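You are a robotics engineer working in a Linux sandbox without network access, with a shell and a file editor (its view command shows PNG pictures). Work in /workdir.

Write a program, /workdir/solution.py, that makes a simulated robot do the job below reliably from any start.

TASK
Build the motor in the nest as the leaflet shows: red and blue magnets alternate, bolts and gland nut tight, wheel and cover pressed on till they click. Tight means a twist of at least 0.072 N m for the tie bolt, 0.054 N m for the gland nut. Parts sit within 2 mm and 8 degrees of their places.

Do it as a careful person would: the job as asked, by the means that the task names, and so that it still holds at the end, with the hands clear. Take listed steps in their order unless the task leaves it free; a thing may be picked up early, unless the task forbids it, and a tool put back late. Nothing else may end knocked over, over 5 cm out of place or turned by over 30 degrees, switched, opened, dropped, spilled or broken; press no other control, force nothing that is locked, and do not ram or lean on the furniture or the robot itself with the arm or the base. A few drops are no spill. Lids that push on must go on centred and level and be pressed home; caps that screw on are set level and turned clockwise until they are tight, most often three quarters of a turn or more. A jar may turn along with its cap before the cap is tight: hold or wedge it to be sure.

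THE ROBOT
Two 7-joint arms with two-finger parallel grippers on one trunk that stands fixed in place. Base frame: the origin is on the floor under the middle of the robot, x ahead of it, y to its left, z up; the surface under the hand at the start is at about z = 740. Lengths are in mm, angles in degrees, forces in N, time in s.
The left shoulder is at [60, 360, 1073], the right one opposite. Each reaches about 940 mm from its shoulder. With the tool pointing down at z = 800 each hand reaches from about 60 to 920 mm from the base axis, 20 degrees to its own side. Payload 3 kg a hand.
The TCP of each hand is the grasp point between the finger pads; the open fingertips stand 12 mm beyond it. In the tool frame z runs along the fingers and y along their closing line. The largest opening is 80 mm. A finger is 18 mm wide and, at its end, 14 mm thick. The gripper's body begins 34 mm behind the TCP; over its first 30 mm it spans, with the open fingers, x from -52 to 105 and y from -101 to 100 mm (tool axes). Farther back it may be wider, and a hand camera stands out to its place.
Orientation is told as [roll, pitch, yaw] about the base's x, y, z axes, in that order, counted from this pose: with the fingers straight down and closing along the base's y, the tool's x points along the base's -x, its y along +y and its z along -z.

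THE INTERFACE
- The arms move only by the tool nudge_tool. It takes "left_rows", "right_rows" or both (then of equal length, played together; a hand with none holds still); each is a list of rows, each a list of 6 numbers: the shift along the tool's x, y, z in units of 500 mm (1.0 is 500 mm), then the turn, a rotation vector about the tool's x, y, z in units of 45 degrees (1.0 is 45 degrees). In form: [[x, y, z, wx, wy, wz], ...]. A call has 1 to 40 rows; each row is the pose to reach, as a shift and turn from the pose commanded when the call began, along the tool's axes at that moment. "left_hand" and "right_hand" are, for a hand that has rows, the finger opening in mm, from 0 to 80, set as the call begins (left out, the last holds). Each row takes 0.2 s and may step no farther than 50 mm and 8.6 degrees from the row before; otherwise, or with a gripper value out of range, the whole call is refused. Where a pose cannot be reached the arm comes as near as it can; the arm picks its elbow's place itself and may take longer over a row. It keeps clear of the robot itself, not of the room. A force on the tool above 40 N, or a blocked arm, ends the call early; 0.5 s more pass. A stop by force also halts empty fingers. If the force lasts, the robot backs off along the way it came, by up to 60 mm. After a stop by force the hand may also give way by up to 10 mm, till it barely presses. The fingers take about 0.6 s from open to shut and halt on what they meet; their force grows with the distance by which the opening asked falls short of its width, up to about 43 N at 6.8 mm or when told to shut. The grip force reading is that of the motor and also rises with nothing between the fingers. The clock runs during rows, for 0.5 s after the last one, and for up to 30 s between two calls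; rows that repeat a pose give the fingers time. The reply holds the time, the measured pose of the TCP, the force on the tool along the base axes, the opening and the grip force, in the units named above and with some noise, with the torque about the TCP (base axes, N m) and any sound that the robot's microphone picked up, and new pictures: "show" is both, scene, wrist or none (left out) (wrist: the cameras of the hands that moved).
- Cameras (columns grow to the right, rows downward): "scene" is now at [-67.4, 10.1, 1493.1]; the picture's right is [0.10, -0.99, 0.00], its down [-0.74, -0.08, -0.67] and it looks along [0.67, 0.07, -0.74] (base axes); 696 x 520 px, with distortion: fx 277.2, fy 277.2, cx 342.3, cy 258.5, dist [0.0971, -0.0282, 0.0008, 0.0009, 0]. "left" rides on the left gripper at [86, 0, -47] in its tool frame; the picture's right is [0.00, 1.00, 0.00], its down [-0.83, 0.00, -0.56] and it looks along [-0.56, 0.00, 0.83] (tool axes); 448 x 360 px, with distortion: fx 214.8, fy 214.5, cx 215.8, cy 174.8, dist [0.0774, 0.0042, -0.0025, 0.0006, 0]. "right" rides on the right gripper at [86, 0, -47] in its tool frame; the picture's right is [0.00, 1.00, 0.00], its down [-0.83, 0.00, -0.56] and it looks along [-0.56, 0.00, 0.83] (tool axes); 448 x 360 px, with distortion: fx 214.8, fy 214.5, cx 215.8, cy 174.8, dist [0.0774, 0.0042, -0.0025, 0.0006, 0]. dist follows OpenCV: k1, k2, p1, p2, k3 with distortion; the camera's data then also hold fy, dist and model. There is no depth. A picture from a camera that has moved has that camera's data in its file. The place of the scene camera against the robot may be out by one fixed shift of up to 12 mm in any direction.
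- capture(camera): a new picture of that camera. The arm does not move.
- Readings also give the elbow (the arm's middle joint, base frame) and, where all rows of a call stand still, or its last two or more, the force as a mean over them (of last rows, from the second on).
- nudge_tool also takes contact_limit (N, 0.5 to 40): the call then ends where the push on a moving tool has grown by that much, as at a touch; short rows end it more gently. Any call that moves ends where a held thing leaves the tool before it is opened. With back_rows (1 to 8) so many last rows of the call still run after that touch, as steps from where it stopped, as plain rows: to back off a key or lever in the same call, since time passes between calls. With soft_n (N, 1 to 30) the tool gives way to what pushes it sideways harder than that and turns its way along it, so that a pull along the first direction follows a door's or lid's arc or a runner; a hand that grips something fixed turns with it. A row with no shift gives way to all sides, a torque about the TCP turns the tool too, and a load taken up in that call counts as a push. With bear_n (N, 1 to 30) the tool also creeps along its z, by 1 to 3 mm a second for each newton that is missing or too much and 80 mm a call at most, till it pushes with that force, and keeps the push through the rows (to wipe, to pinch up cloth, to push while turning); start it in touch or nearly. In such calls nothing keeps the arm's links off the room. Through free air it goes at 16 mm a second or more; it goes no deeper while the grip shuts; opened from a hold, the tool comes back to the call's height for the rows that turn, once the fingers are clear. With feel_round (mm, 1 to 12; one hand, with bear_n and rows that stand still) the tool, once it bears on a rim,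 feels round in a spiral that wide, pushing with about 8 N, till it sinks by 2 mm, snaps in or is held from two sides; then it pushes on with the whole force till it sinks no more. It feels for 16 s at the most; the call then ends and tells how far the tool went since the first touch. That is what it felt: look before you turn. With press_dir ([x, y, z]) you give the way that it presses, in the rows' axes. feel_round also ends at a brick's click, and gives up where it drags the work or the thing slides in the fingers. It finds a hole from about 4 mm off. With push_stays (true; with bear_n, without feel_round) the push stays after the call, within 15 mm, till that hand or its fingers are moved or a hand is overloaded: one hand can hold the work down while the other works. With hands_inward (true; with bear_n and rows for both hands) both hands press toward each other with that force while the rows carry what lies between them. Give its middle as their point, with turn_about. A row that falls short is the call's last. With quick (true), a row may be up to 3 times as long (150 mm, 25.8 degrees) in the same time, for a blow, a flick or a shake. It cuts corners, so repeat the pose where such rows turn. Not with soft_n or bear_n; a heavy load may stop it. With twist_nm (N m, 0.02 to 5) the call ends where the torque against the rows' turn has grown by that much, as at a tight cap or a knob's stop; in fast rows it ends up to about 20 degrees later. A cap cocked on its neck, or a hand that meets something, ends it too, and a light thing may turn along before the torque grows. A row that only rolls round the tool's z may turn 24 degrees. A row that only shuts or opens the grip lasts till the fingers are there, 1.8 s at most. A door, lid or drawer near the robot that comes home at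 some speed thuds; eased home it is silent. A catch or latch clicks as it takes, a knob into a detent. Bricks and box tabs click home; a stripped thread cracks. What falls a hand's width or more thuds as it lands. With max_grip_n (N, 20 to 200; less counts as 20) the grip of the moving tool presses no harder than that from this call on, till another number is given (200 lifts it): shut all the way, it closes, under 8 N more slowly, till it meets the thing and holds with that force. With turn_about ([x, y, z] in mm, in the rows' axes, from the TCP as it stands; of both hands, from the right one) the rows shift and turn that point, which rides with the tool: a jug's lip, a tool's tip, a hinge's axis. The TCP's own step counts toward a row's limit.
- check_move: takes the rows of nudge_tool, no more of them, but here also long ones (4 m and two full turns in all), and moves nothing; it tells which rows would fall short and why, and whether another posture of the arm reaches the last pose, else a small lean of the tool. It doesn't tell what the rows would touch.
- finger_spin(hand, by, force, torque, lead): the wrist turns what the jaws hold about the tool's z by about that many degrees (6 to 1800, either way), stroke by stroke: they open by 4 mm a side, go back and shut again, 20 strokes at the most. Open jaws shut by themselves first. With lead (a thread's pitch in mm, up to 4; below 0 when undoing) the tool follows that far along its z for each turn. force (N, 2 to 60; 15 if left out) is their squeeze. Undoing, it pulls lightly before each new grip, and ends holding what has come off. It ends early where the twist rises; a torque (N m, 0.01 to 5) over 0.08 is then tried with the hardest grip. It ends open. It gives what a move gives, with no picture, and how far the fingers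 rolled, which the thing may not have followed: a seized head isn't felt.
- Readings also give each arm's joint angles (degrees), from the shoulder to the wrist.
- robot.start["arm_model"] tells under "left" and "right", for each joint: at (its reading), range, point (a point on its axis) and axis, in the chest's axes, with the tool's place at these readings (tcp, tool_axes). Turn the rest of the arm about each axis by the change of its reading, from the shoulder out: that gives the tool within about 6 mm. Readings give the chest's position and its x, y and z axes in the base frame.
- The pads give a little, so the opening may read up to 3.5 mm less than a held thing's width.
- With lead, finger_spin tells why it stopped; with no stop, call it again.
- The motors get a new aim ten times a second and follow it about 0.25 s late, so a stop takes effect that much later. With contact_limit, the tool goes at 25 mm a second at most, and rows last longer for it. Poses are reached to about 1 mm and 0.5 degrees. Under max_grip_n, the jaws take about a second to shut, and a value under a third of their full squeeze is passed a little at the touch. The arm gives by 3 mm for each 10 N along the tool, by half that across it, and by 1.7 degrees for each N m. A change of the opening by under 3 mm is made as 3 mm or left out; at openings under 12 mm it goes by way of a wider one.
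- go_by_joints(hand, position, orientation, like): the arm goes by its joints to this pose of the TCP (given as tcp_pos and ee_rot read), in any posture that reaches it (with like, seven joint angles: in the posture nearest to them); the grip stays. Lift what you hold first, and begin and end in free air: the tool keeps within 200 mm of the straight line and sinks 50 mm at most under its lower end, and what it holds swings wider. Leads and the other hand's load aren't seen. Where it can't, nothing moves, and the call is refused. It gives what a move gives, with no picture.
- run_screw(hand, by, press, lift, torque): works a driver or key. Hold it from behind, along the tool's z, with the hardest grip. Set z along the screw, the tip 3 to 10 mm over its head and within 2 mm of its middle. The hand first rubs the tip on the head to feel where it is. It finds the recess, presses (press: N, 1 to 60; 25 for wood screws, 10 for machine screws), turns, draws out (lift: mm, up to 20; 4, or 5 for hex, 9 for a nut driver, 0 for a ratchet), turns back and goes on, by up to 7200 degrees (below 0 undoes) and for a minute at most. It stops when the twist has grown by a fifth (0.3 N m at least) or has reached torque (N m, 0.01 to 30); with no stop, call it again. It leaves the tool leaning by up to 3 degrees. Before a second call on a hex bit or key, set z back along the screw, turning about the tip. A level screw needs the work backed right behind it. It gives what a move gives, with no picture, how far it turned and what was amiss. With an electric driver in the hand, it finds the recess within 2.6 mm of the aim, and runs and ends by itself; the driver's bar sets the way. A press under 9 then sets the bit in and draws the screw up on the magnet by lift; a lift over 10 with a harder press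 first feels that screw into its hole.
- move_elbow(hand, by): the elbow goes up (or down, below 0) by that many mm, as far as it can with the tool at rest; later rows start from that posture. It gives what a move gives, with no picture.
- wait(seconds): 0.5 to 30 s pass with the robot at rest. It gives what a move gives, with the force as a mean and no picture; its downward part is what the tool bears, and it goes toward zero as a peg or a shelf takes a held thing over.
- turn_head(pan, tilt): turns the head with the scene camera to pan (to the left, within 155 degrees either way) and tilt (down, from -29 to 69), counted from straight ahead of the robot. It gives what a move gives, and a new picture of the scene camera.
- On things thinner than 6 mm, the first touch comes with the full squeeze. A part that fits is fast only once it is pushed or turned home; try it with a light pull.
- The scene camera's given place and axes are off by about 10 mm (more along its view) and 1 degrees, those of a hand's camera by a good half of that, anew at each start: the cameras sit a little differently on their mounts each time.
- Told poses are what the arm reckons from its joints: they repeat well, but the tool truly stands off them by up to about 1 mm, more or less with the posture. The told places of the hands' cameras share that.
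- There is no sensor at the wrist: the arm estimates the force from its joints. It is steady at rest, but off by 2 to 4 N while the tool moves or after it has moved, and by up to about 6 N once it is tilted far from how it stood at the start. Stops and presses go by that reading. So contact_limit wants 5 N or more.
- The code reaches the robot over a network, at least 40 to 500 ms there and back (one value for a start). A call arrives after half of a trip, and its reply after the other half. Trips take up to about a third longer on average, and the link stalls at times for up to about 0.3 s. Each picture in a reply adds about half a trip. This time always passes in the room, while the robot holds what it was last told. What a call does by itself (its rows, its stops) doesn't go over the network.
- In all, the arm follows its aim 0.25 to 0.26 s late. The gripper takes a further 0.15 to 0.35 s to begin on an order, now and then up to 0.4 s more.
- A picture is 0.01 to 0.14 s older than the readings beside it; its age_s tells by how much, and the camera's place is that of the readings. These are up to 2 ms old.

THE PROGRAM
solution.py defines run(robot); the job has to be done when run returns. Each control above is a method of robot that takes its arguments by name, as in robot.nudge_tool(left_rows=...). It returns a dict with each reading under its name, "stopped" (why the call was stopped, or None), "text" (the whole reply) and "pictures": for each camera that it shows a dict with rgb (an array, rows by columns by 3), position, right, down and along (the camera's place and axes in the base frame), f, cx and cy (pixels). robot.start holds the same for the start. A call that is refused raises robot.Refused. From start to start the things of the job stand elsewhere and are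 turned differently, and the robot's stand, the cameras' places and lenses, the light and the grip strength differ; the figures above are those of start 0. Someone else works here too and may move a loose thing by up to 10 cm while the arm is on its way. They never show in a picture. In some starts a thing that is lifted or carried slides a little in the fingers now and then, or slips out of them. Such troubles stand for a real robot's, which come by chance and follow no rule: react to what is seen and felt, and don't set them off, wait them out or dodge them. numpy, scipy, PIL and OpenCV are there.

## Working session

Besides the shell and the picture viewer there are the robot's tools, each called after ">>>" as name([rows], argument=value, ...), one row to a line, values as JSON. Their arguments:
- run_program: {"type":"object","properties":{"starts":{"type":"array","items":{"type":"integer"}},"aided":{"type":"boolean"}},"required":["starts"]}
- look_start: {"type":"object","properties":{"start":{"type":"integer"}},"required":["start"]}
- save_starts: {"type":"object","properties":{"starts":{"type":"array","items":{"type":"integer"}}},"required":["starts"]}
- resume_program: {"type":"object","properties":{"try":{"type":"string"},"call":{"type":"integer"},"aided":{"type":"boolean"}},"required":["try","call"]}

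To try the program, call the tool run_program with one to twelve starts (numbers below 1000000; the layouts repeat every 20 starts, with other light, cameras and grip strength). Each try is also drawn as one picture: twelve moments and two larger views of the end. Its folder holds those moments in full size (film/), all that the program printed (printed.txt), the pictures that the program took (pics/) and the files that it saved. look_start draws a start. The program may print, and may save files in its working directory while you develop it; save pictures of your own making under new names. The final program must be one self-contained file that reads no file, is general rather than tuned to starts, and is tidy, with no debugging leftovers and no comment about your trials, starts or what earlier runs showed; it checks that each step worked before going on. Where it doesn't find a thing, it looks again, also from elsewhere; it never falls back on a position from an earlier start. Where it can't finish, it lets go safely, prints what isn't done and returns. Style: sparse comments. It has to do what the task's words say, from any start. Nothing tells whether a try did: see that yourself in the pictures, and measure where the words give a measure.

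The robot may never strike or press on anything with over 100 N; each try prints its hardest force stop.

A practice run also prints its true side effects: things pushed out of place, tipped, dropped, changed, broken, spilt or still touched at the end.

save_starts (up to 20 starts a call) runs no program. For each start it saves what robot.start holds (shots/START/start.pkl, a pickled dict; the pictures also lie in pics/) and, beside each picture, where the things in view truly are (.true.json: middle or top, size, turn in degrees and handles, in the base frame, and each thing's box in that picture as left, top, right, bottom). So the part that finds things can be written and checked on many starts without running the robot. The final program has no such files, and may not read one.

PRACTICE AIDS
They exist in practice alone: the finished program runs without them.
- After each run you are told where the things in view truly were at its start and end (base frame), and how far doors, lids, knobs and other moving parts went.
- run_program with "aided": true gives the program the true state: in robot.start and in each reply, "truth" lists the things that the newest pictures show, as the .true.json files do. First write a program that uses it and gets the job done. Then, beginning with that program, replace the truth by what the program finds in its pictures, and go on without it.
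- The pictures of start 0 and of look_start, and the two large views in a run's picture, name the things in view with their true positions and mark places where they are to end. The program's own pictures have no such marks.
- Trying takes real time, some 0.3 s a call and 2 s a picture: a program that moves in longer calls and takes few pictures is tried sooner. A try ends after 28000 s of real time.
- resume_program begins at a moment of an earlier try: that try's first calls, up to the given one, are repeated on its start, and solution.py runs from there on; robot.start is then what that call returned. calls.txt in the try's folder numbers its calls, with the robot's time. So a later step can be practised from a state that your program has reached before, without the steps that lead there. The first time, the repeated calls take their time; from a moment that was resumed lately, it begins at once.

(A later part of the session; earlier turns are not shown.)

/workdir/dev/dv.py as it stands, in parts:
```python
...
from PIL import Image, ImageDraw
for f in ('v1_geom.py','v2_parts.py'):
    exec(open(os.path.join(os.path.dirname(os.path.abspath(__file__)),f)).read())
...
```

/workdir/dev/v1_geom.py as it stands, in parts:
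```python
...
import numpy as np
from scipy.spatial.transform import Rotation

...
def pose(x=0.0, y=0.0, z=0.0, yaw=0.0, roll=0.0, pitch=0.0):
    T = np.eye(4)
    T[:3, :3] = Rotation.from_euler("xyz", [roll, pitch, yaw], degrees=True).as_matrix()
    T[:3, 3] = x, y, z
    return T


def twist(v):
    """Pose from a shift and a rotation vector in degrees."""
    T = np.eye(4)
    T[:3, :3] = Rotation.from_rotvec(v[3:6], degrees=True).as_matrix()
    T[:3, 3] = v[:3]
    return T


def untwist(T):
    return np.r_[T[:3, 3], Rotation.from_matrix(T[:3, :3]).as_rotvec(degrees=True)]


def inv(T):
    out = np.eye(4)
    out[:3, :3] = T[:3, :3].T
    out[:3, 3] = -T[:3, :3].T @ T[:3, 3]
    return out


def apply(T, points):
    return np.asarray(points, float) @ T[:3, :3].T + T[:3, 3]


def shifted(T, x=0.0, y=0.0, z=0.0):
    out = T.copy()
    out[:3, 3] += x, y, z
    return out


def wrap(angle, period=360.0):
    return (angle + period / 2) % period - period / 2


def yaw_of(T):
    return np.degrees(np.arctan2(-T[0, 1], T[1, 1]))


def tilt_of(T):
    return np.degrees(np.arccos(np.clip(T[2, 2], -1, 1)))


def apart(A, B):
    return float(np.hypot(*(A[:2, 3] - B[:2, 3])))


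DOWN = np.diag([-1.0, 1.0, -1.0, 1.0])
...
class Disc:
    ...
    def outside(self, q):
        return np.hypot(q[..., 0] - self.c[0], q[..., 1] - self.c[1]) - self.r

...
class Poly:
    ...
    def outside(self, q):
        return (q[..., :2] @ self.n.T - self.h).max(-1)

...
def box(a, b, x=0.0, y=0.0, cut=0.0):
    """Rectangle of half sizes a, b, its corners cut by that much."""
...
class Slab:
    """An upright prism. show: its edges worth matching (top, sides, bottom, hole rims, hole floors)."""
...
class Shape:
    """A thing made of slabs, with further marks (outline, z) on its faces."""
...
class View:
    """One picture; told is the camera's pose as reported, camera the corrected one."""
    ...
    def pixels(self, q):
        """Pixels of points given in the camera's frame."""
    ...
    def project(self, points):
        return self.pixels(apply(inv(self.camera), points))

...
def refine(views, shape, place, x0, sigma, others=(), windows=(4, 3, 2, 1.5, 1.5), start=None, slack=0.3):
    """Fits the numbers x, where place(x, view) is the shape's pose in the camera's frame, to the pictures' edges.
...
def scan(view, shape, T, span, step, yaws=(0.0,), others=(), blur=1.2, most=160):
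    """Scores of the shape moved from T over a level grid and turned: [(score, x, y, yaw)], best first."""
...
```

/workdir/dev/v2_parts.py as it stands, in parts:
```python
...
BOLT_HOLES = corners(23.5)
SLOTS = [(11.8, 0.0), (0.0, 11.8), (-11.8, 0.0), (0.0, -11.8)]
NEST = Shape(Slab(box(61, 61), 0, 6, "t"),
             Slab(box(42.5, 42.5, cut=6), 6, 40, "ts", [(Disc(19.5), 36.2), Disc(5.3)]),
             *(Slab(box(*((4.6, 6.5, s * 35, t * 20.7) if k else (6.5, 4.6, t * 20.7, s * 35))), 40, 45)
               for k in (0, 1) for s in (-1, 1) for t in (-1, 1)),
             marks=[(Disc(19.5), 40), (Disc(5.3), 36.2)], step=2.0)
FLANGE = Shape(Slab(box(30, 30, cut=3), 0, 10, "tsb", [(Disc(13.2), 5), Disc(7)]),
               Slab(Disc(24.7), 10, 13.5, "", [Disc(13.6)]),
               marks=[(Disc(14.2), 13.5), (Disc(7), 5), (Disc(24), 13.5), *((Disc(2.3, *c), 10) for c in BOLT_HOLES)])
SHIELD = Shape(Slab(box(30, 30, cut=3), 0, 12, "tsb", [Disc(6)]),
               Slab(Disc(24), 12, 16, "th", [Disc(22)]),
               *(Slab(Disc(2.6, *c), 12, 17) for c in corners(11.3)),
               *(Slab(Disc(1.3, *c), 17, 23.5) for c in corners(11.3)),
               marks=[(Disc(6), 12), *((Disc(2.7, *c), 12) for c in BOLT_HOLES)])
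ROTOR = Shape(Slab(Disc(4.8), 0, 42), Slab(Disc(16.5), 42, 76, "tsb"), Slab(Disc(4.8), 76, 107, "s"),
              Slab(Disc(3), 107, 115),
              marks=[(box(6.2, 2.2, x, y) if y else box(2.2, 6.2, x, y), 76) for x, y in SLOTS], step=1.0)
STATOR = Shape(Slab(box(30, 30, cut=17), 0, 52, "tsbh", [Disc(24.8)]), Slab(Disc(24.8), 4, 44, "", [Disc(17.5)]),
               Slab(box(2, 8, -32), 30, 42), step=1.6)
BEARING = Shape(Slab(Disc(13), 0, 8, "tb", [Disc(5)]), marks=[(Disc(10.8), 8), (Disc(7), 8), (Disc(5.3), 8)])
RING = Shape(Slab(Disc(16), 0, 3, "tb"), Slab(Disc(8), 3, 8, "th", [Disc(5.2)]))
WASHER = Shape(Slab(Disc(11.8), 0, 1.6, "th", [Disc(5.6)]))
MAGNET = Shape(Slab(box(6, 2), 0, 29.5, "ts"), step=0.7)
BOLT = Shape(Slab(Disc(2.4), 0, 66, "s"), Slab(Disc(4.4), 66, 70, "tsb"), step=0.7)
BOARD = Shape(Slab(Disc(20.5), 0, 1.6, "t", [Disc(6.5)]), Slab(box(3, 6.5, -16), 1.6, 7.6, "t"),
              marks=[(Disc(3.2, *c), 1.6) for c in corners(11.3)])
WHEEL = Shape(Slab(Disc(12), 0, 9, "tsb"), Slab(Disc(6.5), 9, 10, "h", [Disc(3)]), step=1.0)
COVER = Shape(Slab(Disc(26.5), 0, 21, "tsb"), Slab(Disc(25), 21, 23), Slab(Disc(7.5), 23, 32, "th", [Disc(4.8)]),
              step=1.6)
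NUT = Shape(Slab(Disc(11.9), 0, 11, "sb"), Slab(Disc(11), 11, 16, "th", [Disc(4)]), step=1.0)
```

View /tmp/a.png

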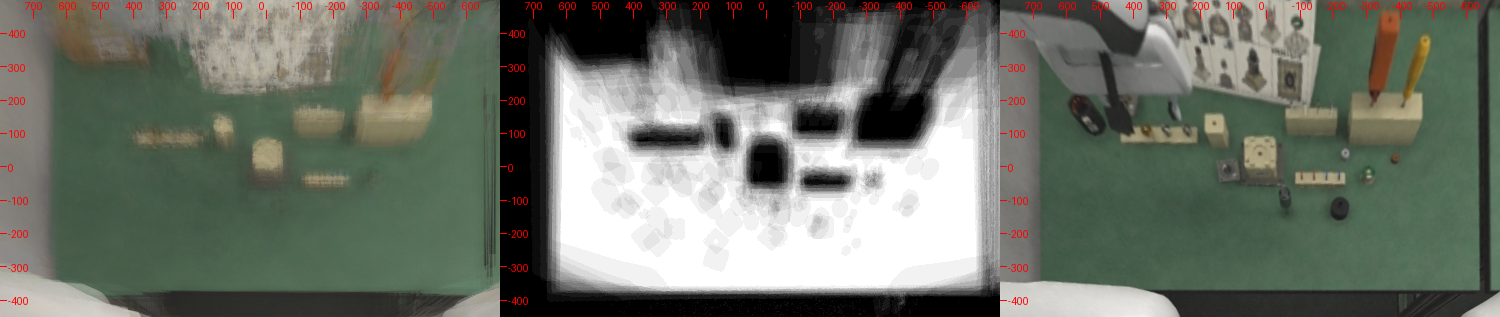

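```bash
cd /workdir/dev
python3 - <<'E'
s=open('v2_parts.py').read()
s=s.replace('''(Disc(14.2), 13.5), (Disc(7), 5), (Disc(24), 13.5), *((Disc(2.3, *c), 10)''','''(Disc(14.2), 13.5), (Disc(7.1), 6), (Disc(24), 13.7), *((Disc(2.2, *c), 10)''').replace('[(Disc(13.2), 5), Disc(7)]','[(Disc(13.2), 6), Disc(7)]').replace('0, 10, "tsb"','0, 10, "ts"')
s=s.replace('''Slab(box(30, 30, cut=3), 0, 12, "tsb", [Disc(6)]),
               Slab(Disc(24), 12, 16, "th", [Disc(22)]),
               *(Slab(Disc(2.6, *c), 12, 17)''','''Slab(box(30, 30, cut=3), 0, 12.3, "ts", [Disc(6)]),
               Slab(Disc(23.9), 12.3, 16.2, "th", [Disc(21.6)]),
               *(Slab(Disc(2.6, *c), 12.3, 17)''').replace('(Disc(6), 12), *((Disc(2.7, *c), 12)','(Disc(6), 12.5), *((Disc(2.55, *c), 12.3)')
s=s.replace('Slab(Disc(4.8), 0, 42), Slab(Disc(16.5), 42, 76, "tsb"), Slab(Disc(4.8), 76, 107, "s")','Slab(Disc(4.8), 0, 43), Slab(Disc(16.4), 43, 76.5, "ts"), Slab(Disc(4.8), 76.5, 107, "s")').replace('box(2.2, 6.2, x, y), 76)','box(2.2, 6.2, x, y), 76.7)')
s=s.replace('box(30, 30, cut=17), 0, 52','box(29.7, 29.7, cut=17), 0, 52')
s=s.replace('Slab(Disc(13), 0, 8, "tb", [Disc(5)]), marks=[(Disc(10.8), 8), (Disc(7), 8), (Disc(5.3), 8)]','Slab(Disc(12.8), 0, 8, "tb", [Disc(5)]), marks=[(Disc(10.7), 8), (Disc(6.9), 8), (Disc(4.9), 8)]')
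s=s.replace('Slab(Disc(16), 0, 3, "tb"), Slab(Disc(8), 3, 8, "th", [Disc(5.2)])','Slab(Disc(16), 0.3, 3, "tb"), Slab(Disc(8), 3, 7.8, "th", [Disc(4.9)])')
s=s.replace('Slab(Disc(11.8), 0, 1.6, "th", [Disc(5.6)])','Slab(Disc(12), 0, 1.4, "t", [Disc(5.3)])')
s=s.replace('Slab(Disc(20.5), 0, 1.6, "t", [Disc(6.5)]), Slab(box(3, 6.5, -16)','Slab(Disc(20.3), 0, 1.6, "t", [Disc(6.5)]), Slab(box(2.8, 6.2, -16)').replace('(Disc(3.2, *c), 1.6)','(Disc(3.1, *c), 1.6)')
s=s.replace('Slab(Disc(26.5), 0, 21, "tsb"), Slab(Disc(25), 21, 23)','Slab(Disc(26.6), 0, 21.3, "tsb"), Slab(Disc(25), 21.3, 23)')
s=s.replace('Slab(Disc(11.9), 0, 11, "sb"), Slab(Disc(11), 11, 16, "th", [Disc(4)])','Slab(Disc(11.8), 0, 11, "sb"), Slab(Disc(11), 11, 15, "th", [Disc(3.8)])')
s+='''DRIVER = Shape(Slab(Disc(3), 0, 62, "s"), Slab(Disc(13), 62, 86), Slab(box(4, 5, -24), 64, 78),
               Slab(box(19.5, 19.5, cut=3), 86, 201, "s"), step=1.6,
               marks=[(box(5, 1), 201), (box(1, 5), 201)])

# Fixtures in the nest's frame.
TRAY = Shape(Slab(box(22, 110, 80, 298), 0, 8, "t"), step=4)
MAGNET_RACK = Shape(Slab(box(16, 72, -50, -170), 0, 16, "t"), step=4)
BOLT_RACK = Shape(Slab(box(14, 72, 105, -145), 0, 46, "t"), step=4)
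TOOL_STAND = Shape(Slab(box(35, 95, 100, -350), 0, 70, "t"), step=4)
ROTOR_STAND = Shape(Slab(box(26, 26, 75, 125, cut=5), 0, 44, "th", [Disc(5.3, 75, 125)]), step=2)
BOARD_STAND = Shape(Slab(Disc(21, -35, -310), 0, 6), Slab(Disc(9, -35, -310), 6, 16.8))
FIXTURES = [NEST, TRAY, MAGNET_RACK, BOLT_RACK, TOOL_STAND, ROTOR_STAND, BOARD_STAND]
KEEP_OFF = Shape(Slab(Disc(17, 100, -395), 0, 198), Slab(box(100, 130, 395, 450), 0, 110),
                 Slab(box(900, 50, 0, 705), 0, 900), Slab(box(50, 900, 525, 0), 0, 900),
                 *(Slab(box(60, 245, 255 + 13 * k, 0), 0, 20 * k + 15) for k in range(13)))
'''
open('v2_parts.py','w').write(s)
E
cat > v3_arm.py <<'E'


# ---------------------------------------------------------------- arms

TABLE = 740.0
TIP = 12.0
MOUNT = pose(85.8, 0, -47.3) @ pose(yaw=90, roll=-34.27)
WRIST_BACK, WRIST_OUT, STRETCH = 207.0, 88.0, 712.0


def hand_points():
    """Points on the underside of the hand, in the tool's frame."""
    def sheet(xs, ys, z):
        return [(x, y, z) for x in xs for y in ys]
    ring = [(48 * np.cos(a), 48 * np.sin(a), -100) for a in np.arange(0, 6.28, 0.3)]
    return np.array(sheet((-22, -11, 0, 11, 22), np.linspace(-101, 101, 21), -34)
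                    + sheet((-32, -42, -52), (-20, -10, 0, 10, 20), -34)
                    + sheet((72, 83, 94, 105), (-16, -5, 5, 16), -33) + sheet((35, 47, 60), (-6, 6), -58) + ring, float)


HAND = hand_points()


def finger_points(gap):
    return np.array([(x, side * (gap / 2 + y), z) for side in (-1, 1) for x in (-9, 0, 9)
                     for y, z in ((0, TIP), (7, TIP), (14, TIP), (20, -8), (26, -24))])


def tool_at(x, y, z, yaw=0.0):
    return pose(x, y, z, yaw) @ DOWN


class Arm:
    """One arm. Its poses are in the frame that its camera's reported place defines."""

    def __init__(self, robot, side):
        self.robot, self.side = robot, side
        self.sign = 1 if side == "left" else -1
        start = robot.start
        model = start["arm_model"][side]
        self.shoulder = np.array(start["chest position"]) + np.array(model["point"][0]) @ np.array(start["chest axes"])
        self.fix, self.bias, self.calibrated = np.eye(4), np.zeros(3), False
        self.holding = None
        self.read(start)
        self.aim = self.told.copy()
        self.opening = self.gap

    def read(self, reply):
        key = self.side + "_"
        roll, pitch, yaw = reply[key + "ee_rot"]
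        self.told = pose(*reply[key + "tcp_pos"], yaw, roll, pitch) @ DOWN
        self.force = np.array(reply[key + "contact_force"], float)
        self.gap, self.joints = reply[key + "finger_gap"], reply[key + "joint angles"]
        self.reply = reply
        return reply

    @property
    def tool(self):
        return shifted(self.told, *-self.bias)

    @property
    def target(self):
        return shifted(self.aim, *-self.bias)

    def call(self, name, **arguments):
        """A control that leaves the arm where it has come to."""
        reply = self.read(getattr(self.robot, name)(**arguments))
        self.aim = self.told.copy()
        return reply

    def bearing(self, T):
        d = T[:2, 3] - self.shoulder[:2]
        return np.degrees(np.arctan2(d[1], d[0]))

    def swing(self, T):
        """The last joint's angle for this pose, about: it can go from -209 to 119."""
        return wrap(self.sign * (yaw_of(T) - self.bearing(T)) + 45) - 45

    def wrist(self, T):
        axis = T[:3, 2]
        centre = T[:3, 3] - WRIST_BACK * axis
        back = self.shoulder - centre
        back -= (back @ axis) * axis
        return centre + WRIST_OUT * back / np.linalg.norm(back)

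    def stretch(self, T):
        return float(np.linalg.norm(self.wrist(T) - self.shoulder))

    def reaches(self, T, spare=0.0):
        return 290 < self.stretch(T) < STRETCH - spare and -197 < self.swing(T) < 108

    def drawn_in(self, T, spare=8.0):
        """The pose, moved level toward the shoulder as far as the reach demands."""
        back = np.r_[self.shoulder[:2] - T[:2, 3], 0]
        for _ in range(4):
            T = shifted(T, *back / np.linalg.norm(back) * max(0.0, self.stretch(T) - STRETCH + spare))
        return T

    def between(self, A, B, step=40.0, turn=7.5):
        """Poses from A to B, turning the way that the wrist allows."""
        spin = self.sign * (self.swing(B) - self.swing(A)) + self.bearing(B) - self.bearing(A)
        lean_a, lean_b = (untwist(pose(yaw=-yaw_of(T)) @ T @ DOWN)[3:] for T in (A, B))
        if abs(wrap(spin)) < 30 and abs(spin) > 180:
            spin = wrap(spin)
        angle = abs(spin) + np.linalg.norm(lean_b - lean_a)
        n = int(max(1, np.ceil(np.linalg.norm(B[:3, 3] - A[:3, 3]) / step), np.ceil(angle / turn)))
        return [pose(*A[:3, 3] + s * (B[:3, 3] - A[:3, 3]), yaw_of(A) + s * spin)
                @ twist(np.r_[0, 0, 0, lean_a + s * (lean_b - lean_a)]) @ DOWN for s in np.arange(1, n + 1) / n]

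    def play(self, poses, gap=None, rest=0, show=False, **options):
        """Runs through the poses; returns the reason if the arm was stopped on the way."""
        poses = [shifted(T, *self.bias) for T in poses]
        poses += [poses[-1]] * rest
        if gap is not None:
            self.opening = options[self.side + "_hand"] = float(np.clip(gap, 0, 80))
        while poses:
            steps = [untwist(inv(self.aim) @ T) for T in poses[:40]]
            n = next((i for i, s in enumerate(steps) if np.linalg.norm(s[3:]) > 120), len(steps))
            if show and n == len(poses):
                options["show"] = "wrist"
            options[self.side + "_rows"] = [[float(v) for v in np.r_[s[:3] / 500, s[3:] / 45]] for s in steps[:n]]
            reply = self.read(self.robot.nudge_tool(**options))
            options.pop(self.side + "_hand", None)
            self.aim, poses = poses[n - 1], poses[n:]
            if reply["stopped"]:
                self.aim = self.told.copy()
                return reply["stopped"]
            if np.linalg.norm(self.aim[:3, 3] - self.told[:3, 3]) > 16:
                self.aim = self.told.copy()
                return "fell short"
        return None

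    def move(self, *targets, step=40.0, turn=7.5, **options):
        poses, last = [], self.target
        for T in targets:
            poses += self.between(last, T, step, turn)
            last = T
        return self.play(poses, **options)

    def grip(self, gap, rest=3, **options):
        return self.play([self.target], gap=gap, rest=rest, **options)

    def view(self):
        """The picture that came with the last reply, or a new one."""
        pictures = self.reply.get("pictures") or {}
        if self.side in pictures:
            view = View(pictures[self.side], self.fix, gap=self.gap)
            view.tool = view.told @ inv(MOUNT)
            self.bias += (0.6 if self.calibrated else 1.0) * (self.told[:3, 3] - view.tool[:3, 3] - self.bias)
            return view
        self.play([self.target], rest=2, show=True)
        return self.view()
E
cat > v4_job.py <<'E'


# ---------------------------------------------------------------- the bench

class Failed(Exception):
    pass


class Part:
    """grip: the TCP's height on the part, the width there and the turns at which the jaws may close (None: any)."""

    def __init__(self, name, shape, seat, grip, width, jaws=None, period=0, home=None, spare=10.0):
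        self.name, self.shape, self.seat, self.period, self.home = name, shape, seat, period, home
        self.grip, self.width, self.jaws, self.spare = grip, width, jaws, spare
        self.pose, self.fitted = None, False


def kit():
    square, lengthwise = (0, 90, 180, 270), (90, 270)
    return [
        Part("flange", FLANGE, pose(z=40), 13.5, 60, square, 90, spare=12),
        Part("front bearing", BEARING, pose(z=46), 16, 26, home=pose(80, 211, 17)),
        Part("rotor", ROTOR, pose(z=17), 94, 9.6, period=90, spare=26),
        Part("blue magnet 1", MAGNET, pose(*SLOTS[0], 64, 90), 32, 12, lengthwise, 180, pose(-50, -188, 4), 6),
        Part("blue magnet 2", MAGNET, pose(*SLOTS[2], 64, 90), 32, 12, lengthwise, 180, pose(-50, -224, 4), 6),
        Part("red magnet 1", MAGNET, pose(*SLOTS[1], 64), 32, 12, lengthwise, 180, pose(-50, -116, 4), 6),
        Part("red magnet 2", MAGNET, pose(*SLOTS[3], 64), 32, 12, lengthwise, 180, pose(-50, -152, 4), 6),
        Part("balance ring", RING, pose(z=93.5), 15.5, 16, home=pose(80, 327, 17)),
        Part("stator", STATOR, pose(z=50), 53, 59.5, (0, 45, 135, 180, 225, 315), 360, spare=14),
        Part("rear bearing", BEARING, pose(z=101), 14.5, 26, home=pose(80, 269, 17)),
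        Part("washer", WASHER, pose(z=109), 9, 24, home=pose(80, 385, 17)),
        Part("shield", SHIELD, pose(z=100), 16, 60, square, 90, spare=12),
        *(Part(f"bolt {i + 1}", BOLT, pose(*c, 46), 76, 8.8, home=pose(105, -91 - 36 * i, 4), spare=8)
          for i, c in enumerate(BOLT_HOLES)),
        Part("hall board", BOARD, pose(z=117), 10.5, 40.6, (0, 180), 360, pose(-35, -310, 17)),
        Part("wheel", WHEEL, pose(z=122), 14.5, 24),
        Part("cover", COVER, pose(z=112.3), 19, 53, spare=14),
        Part("gland nut", NUT, pose(z=135), 15, 23.6),
        Part("driver", DRIVER, pose(100, -305, 28), 176, 39, (0, 180), 360, pose(100, -305, 28), 20),
    ]


class Plan:
    def __init__(self, cost, arm, grasp, goal):
        self.cost, self.arm, self.grasp, self.goal = cost, arm, grasp, goal


class Bench:
    """What is known to stand where, and moves that keep clear of it."""

    def __init__(self, robot):
        self.robot = robot
        self.arms = [Arm(robot, "left"), Arm(robot, "right")]
        self.parts = {p.name: p for p in kit()}
        self.nest = None
        self.nests = {}

    def things(self, without=(), near=None, within=260):
        out = [(shape, self.nest) for shape in FIXTURES]
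        out += [(p.shape, p.pose) for p in self.parts.values() if p.pose is not None and p not in without]
        if near is None:
            return out
        return [(shape, T) for shape, T in out
                if shape.slabs[0].outline.outside(apply(inv(T), near[:3, 3])) < within]

    def clearance(self, points, without=()):
        """The least distance from these points to anything that they pass over."""
        least = 100.0
        for shape, T in self.things(without) + [(KEEP_OFF, self.nest)]:
            q = apply(inv(T), points)
            upright = T[2, 2] > 0.9
            for slab in shape.slabs:
                above = q[:, 2] - slab.z1 if upright else np.abs(q[:, 2] - (slab.z0 + slab.z1) / 2) - (slab.z1 - slab.z0) / 2
                if above.min() < least:
                    least = min(least, np.maximum(slab.outline.outside(q), above).min())
        return float(least)

    def body_points(self, arm, T):
        wrist = arm.wrist(T)
        back = (arm.shoulder - wrist) / np.linalg.norm(arm.shoulder - wrist)
        side = np.cross(back, (0, 0, 1))
        ball = [wrist + back * b + side * s + (0, 0, z + 0.25 * b) for b in (0, 50, 100, 150)
                for s, z in ((-85, -30), (-55, -55), (-25, -65), (0, -65), (25, -65), (55, -55), (85, -30))]
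        return np.vstack([apply(T, HAND), ball])

    def room(self, arm, poses, gap, without=()):
        """Clearance of the hand, its fingers and its load over these poses."""
        points = [finger_points(gap)]
        if arm.holding:
            part, grasp = arm.holding
            a = np.arange(0, 6.28, 0.5)
            r = part.shape.slabs[0].outline.reach
            points.append(apply(inv(grasp), np.c_[r * np.cos(a), r * np.sin(a), 0 * a]))
        points = np.vstack(points)
        return self.clearance(np.vstack([np.vstack([self.body_points(arm, T), apply(T, points)]) for T in poses]), without)

    def home(self, arm):
        return tool_at(340, arm.sign * 390, 1080)

    def travel(self, arm, T, gap=None, **options):
        """Up, across and down to T, as low as is clear."""
        A = arm.target
        width = max(arm.opening, arm.opening if gap is None else gap)
        need = min(22.0, 0.8 * self.room(arm, [A], width), 0.8 * self.room(arm, [T], width))
        best = None
        for extra in (0, 25, 50, 80, 110, 150, 200, 250, 310):
            z = max(A[2, 3], T[2, 3]) + extra
            a, b = (arm.drawn_in(shifted(P, z=z - P[2, 3])) if z > P[2, 3] + 1 else P for P in (A, T))
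            clear = self.room(arm, arm.between(a, b, 12.0, 6.0), width)
            if best is None or clear > best[0]:
                best = clear, a, b
            if clear >= need:
                break
        _, a, b = best
        stops = [P for P in (a, b) if P is not A and P is not T]
        stopped = arm.move(*stops, T, step=30.0 if arm.holding else 45.0, gap=gap, **options)
        if stopped:
            print(f"{arm.side} arm on its way: {stopped}")
        return stopped

    def engage(self, arm):
        """Sends the other arm out of the way."""
        for other in self.arms:
            if other is not arm and np.linalg.norm(other.tool[:3, 3] - self.home(other)[:3, 3]) > 30:
                self.travel(other, self.home(other))

    def look(self, arm, T, gap=None):
        self.travel(arm, T, gap=gap, rest=3, show=True)
        return arm.view()

    # ---- cameras

    def calibrate(self, arm):
        """Finds how the hand's camera sits, and the nest as this arm sees it, from a round of views."""
        self.engage(arm)
        facing = arm.bearing(self.nest)
        views = []
        for turn, height, ahead, lean in ((0, 230, -60, 0), (0, 150, -15, 0), (95, 150, -15, 0), (-80, 150, -15, 0),
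                                          (-80, 165, -15, 22), (-80, 165, -15, -18), (-170, 150, -15, 0),
                                          (-170, 215, 20, 0)):
            centre = shifted(pose(*self.nest[:3, 3], facing + arm.sign * turn), z=40)
            T = centre @ pose(pitch=lean) @ pose(ahead, 0, height - 40) @ DOWN
            views.append(self.look(arm, arm.drawn_in(T)))
        others = [(p.shape, p.pose) for p in self.parts.values() if p.pose is not None and apart(p.pose, self.nest) < 150]
        marks = np.array([(0, 0, 40), (40, 40, 40), (-40, 40, 40), (0, -40, 40)])
        rough = [scan(view, NEST, self.nest, 30, 2.0, others=others, blur=1.6)[0] for view in views]
        seen = [view.project(apply(shifted(self.nest, x, y), marks)) for view, (_, x, y, _) in zip(views, rough)]
        sigma = np.array([6, 6, 6, 0.8, 0.8, 0.8, 20, 20, 0.7, 3])

        def place(x, view):
            return inv(view.told @ twist(x[:6])) @ self.nest @ pose(*x[6:])

        def misfit(x):
            return np.concatenate([(v.pixels(apply(place(x, v), marks)) - uv).ravel() / 2 for v, uv in zip(views, seen)]
                                  + [x / sigma])

        first = least_squares(misfit, np.zeros(10), loss="cauchy").x
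        fit = refine(views, NEST, place, np.zeros(10), sigma / 4, others, (7, 5, 4, 3, 2, 1.5, 1.5), first, 0.15)
        if fit.score < 0.4:
            raise Failed(f"the {arm.side} camera could not be checked against the nest")
        arm.fix, arm.calibrated = twist(fit.x[:6]), True
        self.nests[arm.side] = self.nest @ pose(*fit.x[6:])
        return fit

    # ---- planning

    def plan(self, part, goals, arms=None):
        """The best hand and grasp (tool pose in the part's frame) for taking the part to one of the goals."""
        best = None
        opening = part.width + part.spare
        for arm in arms or self.arms:
            for lean in (0, 10, -10, 20, -20, 30, -30):
                if best and best.cost < 0.9 * abs(lean):
                    break
                for jaw in part.jaws or range(0, 360, 15):
                    grasp = pose(z=part.grip + 0.1 * abs(lean), yaw=jaw) @ pose(pitch=lean) @ DOWN
                    cost = 0.9 * abs(lean) + self.awkward(arm, part.pose @ grasp, opening, part)
                    if best and cost > best.cost:
                        continue
                    for goal in goals:
                        total = cost + self.awkward(arm, goal @ grasp, opening, part)
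                        total += 0.01 * abs(arm.swing(goal @ grasp) - arm.swing(part.pose @ grasp))
                        if total < (best.cost if best else 1e6):
                            best = Plan(total, arm, grasp, goal)
        return best

    def awkward(self, arm, T, opening, part):
        if not (arm.reaches(T) and arm.reaches(shifted(T, z=40), -3)):
            return 1e6
        body = self.clearance(self.body_points(arm, T), [part])
        tips = self.clearance(apply(T, finger_points(opening)), [part, *(p for p in self.parts.values() if p.fitted)])
        swing = arm.swing(T)
        return (0.4 * max(0, arm.stretch(T) - 690) + 0.004 * arm.stretch(T) + 0.015 * abs(swing) + 0.1 * max(0, swing - 85)
                + 0.1 * max(0, -170 - swing) + 0.5 * max(0, 16 - body) + 8 * max(0, 4 - body) + 8 * max(0, 1 - tips))
E
sed -i 's/^from scipy.spatial.transform import Rotation/from scipy.optimize import least_squares\nfrom scipy.spatial.transform import Rotation/' v1_geom.py
sed -i "s/for f in ('v1_geom.py','v2_parts.py'):/for f in sorted(f for f in os.listdir(os.path.dirname(os.path.abspath(__file__))) if f[0]=='v' and f[1].isdigit() and f.endswith('.py')):/" dv.py
python3 -c "
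from dv import *
print(MOUNT)
r=type('R',(),{})(); r.start=pickle.load(open('../shots/16/start.pkl','rb'))
b=Bench(r); a=b.arms[1]; print(a.shoulder,a.swing(a.tool),a.joints,a.view().tool-a.tool,a.bias)
a=b.arms[0]; print(a.swing(a.tool),a.joints)
"
```

```text
[[  0.    -0.83  -0.56  85.8 ]
 [  1.     0.     0.     0.  ]
 [ -0.    -0.56   0.83 -47.3 ]
 [  0.     0.     0.     1.  ]]
[  60.  -359.8 1073.1] -2.8744196447092634 [-4.4, -15.0, 1.5, 145.5, 0.6, 49.5, -3.3] [[ 0.  0. -0.  0.]
 [ 0. -0. -0.  0.]
 [ 0. -0. -0.  0.]
 [ 0.  0.  0.  0.]] [0.9  0.06 1.51]
16.31615836981439 [11.2, 10.3, 5.3, 116.8, -1.2, 53.0, 17.1]
```

```bash
cd /workdir/dev; cat > v5_skills.py <<'E'


# ---------------------------------------------------------------- the job

class Job(Bench):
    def goals(self, part, arm=None):
        nest = self.nests.get(arm.side, self.nest) if arm else self.nest
        return [nest @ part.seat @ pose(yaw=a) for a in range(0, 360, part.period or 15)]

    def settle(self, part, views, T, sigma=(3, 3, 0.4, 4), **options):
        """The part's pose, upright near T, as the views show it."""
        others = self.things([part], T)
        sigma = [*sigma[:3], sigma[3] if part.period else 0.01]
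        fit = refine(views, part.shape, lambda x, view: inv(view.camera) @ T @ pose(*x), np.zeros(4), sigma, others,
                     **options)
        return T @ pose(*fit.x), fit

    def overhead(self, arm, part, T):
        """A pose turned like T from which the camera looks steeply down on the part."""
        top = part.pose[2, 3] + part.shape.height
        for height in (55, 80, 110, 150, 200):
            for ahead in (60, 30, 0):
                P = arm.drawn_in(pose(*part.pose[:2, 3], top + height, yaw_of(T)) @ pose(ahead) @ DOWN)
                if self.room(arm, [P], 80) > 15:
                    return P
        return P

    def take(self, part, goals=None, arms=None):
        plan = self.plan(part, goals or self.goals(part), arms)
        arm = plan.arm
        self.engage(arm)
        views = [self.look(arm, self.overhead(arm, part, part.pose @ plan.grasp), 80)]
        yaws = np.arange(-6, 7, 3) if part.period else [0]
        _, x, y, yaw = scan(views[0], part.shape, part.pose, 6, 1.0, yaws, self.things([part], part.pose))[0]
        part.pose, fit = self.settle(part, views, shifted(part.pose, x, y) @ pose(yaw=yaw))
        plan = self.plan(part, goals or self.goals(part, arm), [arm])
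        opening = part.width + part.spare
        hover = shifted(part.pose @ plan.grasp, z=part.shape.height - part.grip + TIP + 10)
        views.append(self.look(arm, hover, min(80, opening + 16)))
        part.pose, fit = self.settle(part, views, part.pose, (1, 1, 0.4, 2), windows=(2.5, 2, 1.5, 1.5))
        T = part.pose @ plan.grasp
        stopped = arm.move(T, gap=opening, contact_limit=10, rest=2)
        plan.grasp = inv(part.pose) @ arm.tool
        arm.grip(0, rest=4, show=True)
        part.pose = None
        arm.holding = part, plan.grasp
        return arm, plan

    def in_hand(self, arm, view, part, grasp, sigma=(2, 0.7, 2, 1, 3, 1)):
        """The grasp as the picture shows it."""
        def place(x, view):
            return inv(view.camera) @ view.tool @ twist(x) @ inv(grasp)
        fit = refine([view], part.shape, place, np.zeros(6), sigma, slack=0.1)
        return grasp @ inv(twist(fit.x)), fit
E
cat > h_dev.py <<'E'


# ================= dev harness
import pickle, time, os
from PIL import Image, ImageDraw
np.set_printoptions(precision=2, suppress=True, linewidth=170)
TRUE_NAME = {"flange": "front flange", "rotor": "slotted rotor", "stator": "wound stator", "shield": "rear shield", "wheel": "encoder wheel", "cover": "encoder cover", "gland nut": "gland nut"}
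class Spy:
    def __init__(s, robot, n0=0):
        s._r = robot; s.start = robot.start; s.n = n0; s.truth = {}; s.latest = []; s.note(robot.start); s.Refused = robot.Refused; s.views = []
    def note(s, o):
        if o.get('truth'):
            s.latest = o['truth']
            for t in o['truth']: s.truth[t['name']] = t
    def __getattr__(s, name):
        f = getattr(s._r, name)
        def g(**k):
            s.n += 1; o = f(**k); s.note(o)
            known = ('left_', 'right_', 't:', 'chest', 'head', 'left joints', 'right joints', 'truth')
            extra = [l for l in o['text'].split('\n') if not l.startswith(known)]
            if extra and name not in ('capture',): print(f'   [{s.n} {name}]', ' | '.join(extra)[:400])
            return o
        return g
def fmt(T): return f"({T[0,3]:.2f},{T[1,3]:.2f},{T[2,3]:.2f} yaw {yaw_of(T):.1f} tilt {min(tilt_of(T),180-tilt_of(T)):.1f})"
def snapshot(job, tag):
    d = dict(parts={k: (p.pose, p.fitted) for k, p in job.parts.items()}, nest=job.nest, nests=job.nests,
             arms=[{k: (v if k != 'holding' or v is None else (v[0].name, v[1])) for k, v in a.__dict__.items() if k not in ('robot', 'reply')} for a in job.arms])
    pickle.dump(d, open(f'state_{job.robot.n}.pkl', 'wb')); print(f'## state {job.robot.n} {tag}')
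def restore(job, d):
    for k, (T, f) in d['parts'].items():
        if k in job.parts: job.parts[k].pose, job.parts[k].fitted = T, f
    job.nest, job.nests = d['nest'], d['nests']
    for a, s in zip(job.arms, d['arms']):
        a.__dict__.update(s)
        if a.holding: a.holding = job.parts[a.holding[0]], a.holding[1]
        a.reply = {}
def keep(job, view, tag, **k):
    pickle.dump(dict(rgb=view.rgb, f=view.f, c=view.c, dist=view.dist, told=view.told, camera=view.camera, tool=view.tool, gap=view.gap, tag=tag, truth=job.robot.latest, **k), open(f'view_{job.robot.n:04d}.pkl', 'wb'))
def tell_truth(job, *names):
    for t in job.robot.latest:
        if any(n in t['name'] for n in names) and np.hypot(t['centre'][0]-job.nest[0,3], t['centre'][1]-job.nest[1,3]) < 45:
            print('      truth', t['name'], np.array(t['centre'][:2])-job.nest[:2,3], np.array(t['foot_top_z'])-740, 'yaw', t['yaw'], 'tilt', t['tilt'])
E
cat > mk.py <<'E'
import sys,os,glob,pickle,base64
src=''.join(open(f).read() for f in sorted(glob.glob('v[0-9]_*.py')))
if sys.argv[1]!='final':
    src+=open('h_dev.py').read()
    if len(sys.argv)>3:
        d=glob.glob(f'../runs/{int(sys.argv[2]):03d}_*')[0]
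        src+=f"\nimport base64\nN0={sys.argv[3]}\nSTATE=pickle.loads(base64.b64decode({base64.b64encode(open(f'{d}/state_{sys.argv[3]}.pkl','rb').read())!r}))\n"
    else: src+="\nN0=0\nSTATE=None\n"
    src+=open(sys.argv[1]).read()
open('../solution.py','w').write(src)
compile(src,'s','exec')
E
cat > x1.py <<'E'
START16 = {"flange":(412,68,-48),"stator":(430,-134,210),"shield":(508,291,-47),"rotor":(725,112,91),"wheel":(610,-397,0),"cover":(451,-458,0),"gland nut":(323,-277,0)}
def setup(robot):
    robot=Spy(robot,N0); job=Job(robot)
    if STATE: restore(job,STATE); return job
    job.nest=pose(570,-50,740)
    for k,p in job.parts.items():
        p.pose = job.nest@p.home if p.home is not None else pose(*START16[k][:2],740,START16[k][2])
    for arm in job.arms:
        f=job.calibrate(arm); print(arm.side,f.x,f.score,f.spread,arm.bias)
    snapshot(job,'calibrated')
    return job
def trial(job,name,entry,down=0,gap=None,limit=8):
    part=job.parts[name]; print('==',name)
    arm,plan=job.take(part)
    v=arm.view(); g,f=job.in_hand(arm,v,part,plan.grasp); keep(job,v,name+' gripped',grasp=plan.grasp)
    print('   ',arm.side,'cost',round(plan.cost,1),'grasp',fmt(plan.grasp),'gap',arm.gap,'force',arm.force,'seen',f.x,round(f.score,2))
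    arm.move(shifted(arm.target,z=35),step=10)
    T=plan.goal@plan.grasp
    v=job.look(arm,shifted(T,z=entry+7)); g,f=job.in_hand(arm,v,part,plan.grasp); keep(job,v,name+' hover',grasp=plan.grasp)
    print('    hover seen',f.x,round(f.score,2),'gap',arm.gap,'err',arm.tool[:3,3]-arm.target[:3,3],'force',arm.force)
    snapshot(job,name+' hover')
    s=arm.move(shifted(T,z=down),contact_limit=limit,rest=2,show=True)
    print('    down',arm.tool[:3,3]-T[:3,3],'force',arm.force); tell_truth(job,name.split()[-1] if name[-1] not in '1234' else name.split()[-2]); keep(job,arm.view(),name+' down',grasp=plan.grasp)
    arm.grip(gap or part.width+part.spare); arm.holding=None; part.pose=plan.goal; part.fitted=True
    v=job.look(arm,job.overhead(arm,part,T)); keep(job,v,name+' after')
    P,f=job.settle(part,[v],plan.goal,(1,1,3,3)); print('    after',f.x,round(f.score,2)); tell_truth(job,name.split()[-1] if name[-1] not in '1234' else name.split()[-2])
    snapshot(job,name+' done')
    return arm,T
E
cat > x2.py <<'E'
def run(robot):
    job=setup(robot)
    trial(job,'flange',5,-2)
    trial(job,'front bearing',7.5,-2)
    trial(job,'rotor',37,-8)
E
cat x1.py x2.py > x.py; python3 mk.py x.py
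```

```text
(no output)
```

>>> run_program(starts=[16], aided=true)

```text
start 16: the program ran to its end; ended at 152 s after 50 calls; force stops 0; side effects: none; picture: runs/008_start16/film.png
truly, at the start (base frame, mm): front flange middle [412.0, 68.0, 747.0], turned -48.0 degrees; wound stator middle [430.0, -134.0, 766.0], turned 120.0 degrees; rear shield middle [508.0, 291.0, 752.0], turned -47.0 degrees; slotted rotor middle [725.0, 112.0, 797.0], turned 91.0 degrees; sealed bearing middle [650.0, 161.0, 761.0], turned -90.0 degrees; sealed bearing middle [650.0, 219.0, 761.0], turned -90.0 degrees; balance ring middle [650.0, 277.0, 761.0], turned -90.0 degrees; preload washer middle [650.0, 335.0, 758.0], turned -90.0 degrees; red magnet middle [520.0, -166.0, 759.0], turned -90.0 degrees; blue magnet middle [520.0, -238.0, 759.0], turned -90.0 degrees; red magnet middle [520.0, -202.0, 759.0], turned -90.0 degrees; blue magnet middle [520.0, -274.0, 759.0], turned -90.0 degrees; hall board middle [535.0, -360.0, 761.0], turned -90.0 degrees; tie bolt middle [675.0, -141.0, 779.0], turned -90.0 degrees; tie bolt middle [675.0, -177.0, 779.0], turned -90.0 degrees; tie bolt middle [675.0, -213.0, 779.0], turned -90.0 degrees
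truly, at the end (base frame, mm): front flange middle [570.0, -50.0, 784.0], turned -90.0 degrees; wound stator middle [430.0, -134.0, 766.0], turned 120.0 degrees; slotted rotor middle [570.0, -50.0, 809.0], turned 90.0 degrees; sealed bearing middle [570.0, -50.0, 788.0], turned -106.0 degrees; red magnet middle [520.0, -166.0, 759.0], turned -90.0 degrees; blue magnet middle [520.0, -238.0, 759.0], turned -90.0 degrees; red magnet middle [520.0, -202.0, 759.0], turned -90.0 degrees; blue magnet middle [520.0, -274.0, 759.0], turned -90.0 degrees; hall board middle [535.0, -360.0, 761.0], turned -90.0 degrees; tie bolt middle [675.0, -141.0, 779.0], turned -90.0 degrees; tie bolt middle [675.0, -177.0, 779.0], turned -90.0 degrees; tie bolt middle [675.0, -213.0, 779.0], turned -90.0 degrees; tie bolt middle [675.0, -249.0, 779.0], turned -90.0 degrees; encoder wheel middle [610.0, -397.0, 745.0], turned 138.0 degrees; encoder cover middle [451.0, -458.0, 756.0], turned 88.0 degrees; gland nut middle [323.0, -277.0, 748.0], turned 49.0 degrees
left [ 1.79  6.71  0.4   0.34 -0.05  0.41  0.47 -0.11 -0.17  0.15] 0.8246308871098037 [0.22 0.2  0.27 0.05 0.07 0.08 0.03 0.03 0.12 0.1 ] [-0.47  0.2   0.18]
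right [-2.17  4.12  7.49 -0.56  0.12 -0.04  0.01 -0.97 -0.46 -0.33] 0.8010814241988004 [0.22 0.2  0.27 0.05 0.07 0.08 0.03 0.03 0.14 0.1 ] [ 0.48 -0.34  1.5 ]
## state 21 calibrated
== flange
    right cost 4.8 grasp (-0.13,-0.58,13.38 yaw 89.8 tilt 0.2) gap 59.4 force [ 0.3  0.7 -0.5] seen [-0.31  0.25  0.06 -0.51 -0.07  0.25] 0.64
    hover seen [-0.32  0.3   0.33 -0.49  0.59  0.15] 0.62 gap 59.4 err [-0.12 -0.85 -0.21] force [ 1.4  1.4 -1.3]
## state 28 flange hover
    down [ 0.88 -0.29 -1.63] force [ 3.5  1.6 -0.9]
      truth front flange [0. 0.] [39. 53.] yaw -90.0 tilt 0
    after [-0.77  1.02 -2.82 -0.02] 0.74
      truth front flange [0. 0.] [37. 51.] yaw -90.0 tilt 0
## state 31 flange done
== front bearing
    left cost 4.7 grasp (0.30,-0.54,16.35 yaw -14.9 tilt 0.0) gap 24.1 force [ 0.3 -1.  -0.5] seen [-2.03 -0.12  0.73 -0.08 -2.55  0.  ] 0.69
    hover seen [-2.54 -0.11  1.25  0.2  -2.94  0.01] 0.65 gap 24.1 err [-0.36 -0.22 -0.56] force [ 2.8 -1.  -0.7]
## state 38 front bearing hover
   [39 nudge_tool] stopped in row 2 (left hand): the force on the tool changed by as much as was asked; the commanded pose now lies on the row's line, as far along as the tool got
    down [-0.17  0.09  1.84] force [ 0.4 -1.7 -1.4]
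      truth sealed bearing [1. 0.] [49. 58.] yaw -105.0 tilt 2
    after [ 0.55 -0.26 -2.32  0.  ] 0.77
      truth sealed bearing [0. 0.] [44. 52.] yaw -105.0 tilt 0
## state 41 front bearing done
== rotor
    left cost 5.2 grasp (-0.46,-0.59,94.13 yaw -119.7 tilt 0.0) gap 9.4 force [1.6 0.  0.1] seen [ 0.15  0.17  0.02  0.07 -0.39  0.16] 0.62
    hover seen [ 0.16  0.23  0.13  0.06 -0.78  0.  ] 0.61 gap 9.4 err [0.85 0.08 0.2 ] force [ 1.7 -0.6 -1.7]
## state 47 rotor hover
    down [ 1.08  0.12 -5.31] force [ 2.1 -1.9  2.5]
      truth slotted rotor [0. 0.] [ 12. 127.] yaw 90.0 tilt 0
    after [-0.11 -1.16 -7.37  0.12] 0.69
      truth slotted rotor [0. 0.] [ 12. 127.] yaw 90.0 tilt 0
## state 50 rotor done
```

```bash
cd /workdir/dev
cat > x2.py <<'E'
def run(robot):
    job=Job(Spy(robot)); arm=job.arms[0]
    def rep(tag):
        e=untwist(arm.told@inv(arm.aim)); print(tag,arm.reply['t'],arm.told[:3,3]-arm.aim[:3,3],e[3:],arm.force)
    def watch(tag,n=3):
        rep(tag)
        for i in range(n): arm.play([arm.target]); rep('     ')
    for T in (tool_at(570,50,950),tool_at(570,-50,920,-60)):
        arm.move(T); watch('far',4)
    for d in ((0,0,-20),(0.5,0,-5),(0,0.4,-5),(0,0,30)):
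        arm.move(shifted(arm.target,*d),step=5); watch(f'step5 {d}',2)
    for d in ((0,0,-20),(0.5,0,-5),(0,0.4,-5),(0,0,30)):
        arm.move(shifted(arm.target,*d),contact_limit=8); watch(f'limit {d}',1)
    for d in ((0,0,-30),(0,0,30)):
        arm.move(shifted(arm.target,*d),step=2.5); watch(f'slow {d}',1)
    arm.move(tool_at(740,30,920,-20),rest=5); watch('reach',3)
    for d in ((0,0,-20),(0,0,20)):
        arm.move(shifted(arm.target,*d),step=5); watch(f'step5 {d}',2)
E
python3 mk.py x2.py
```

```text
(no output)
```

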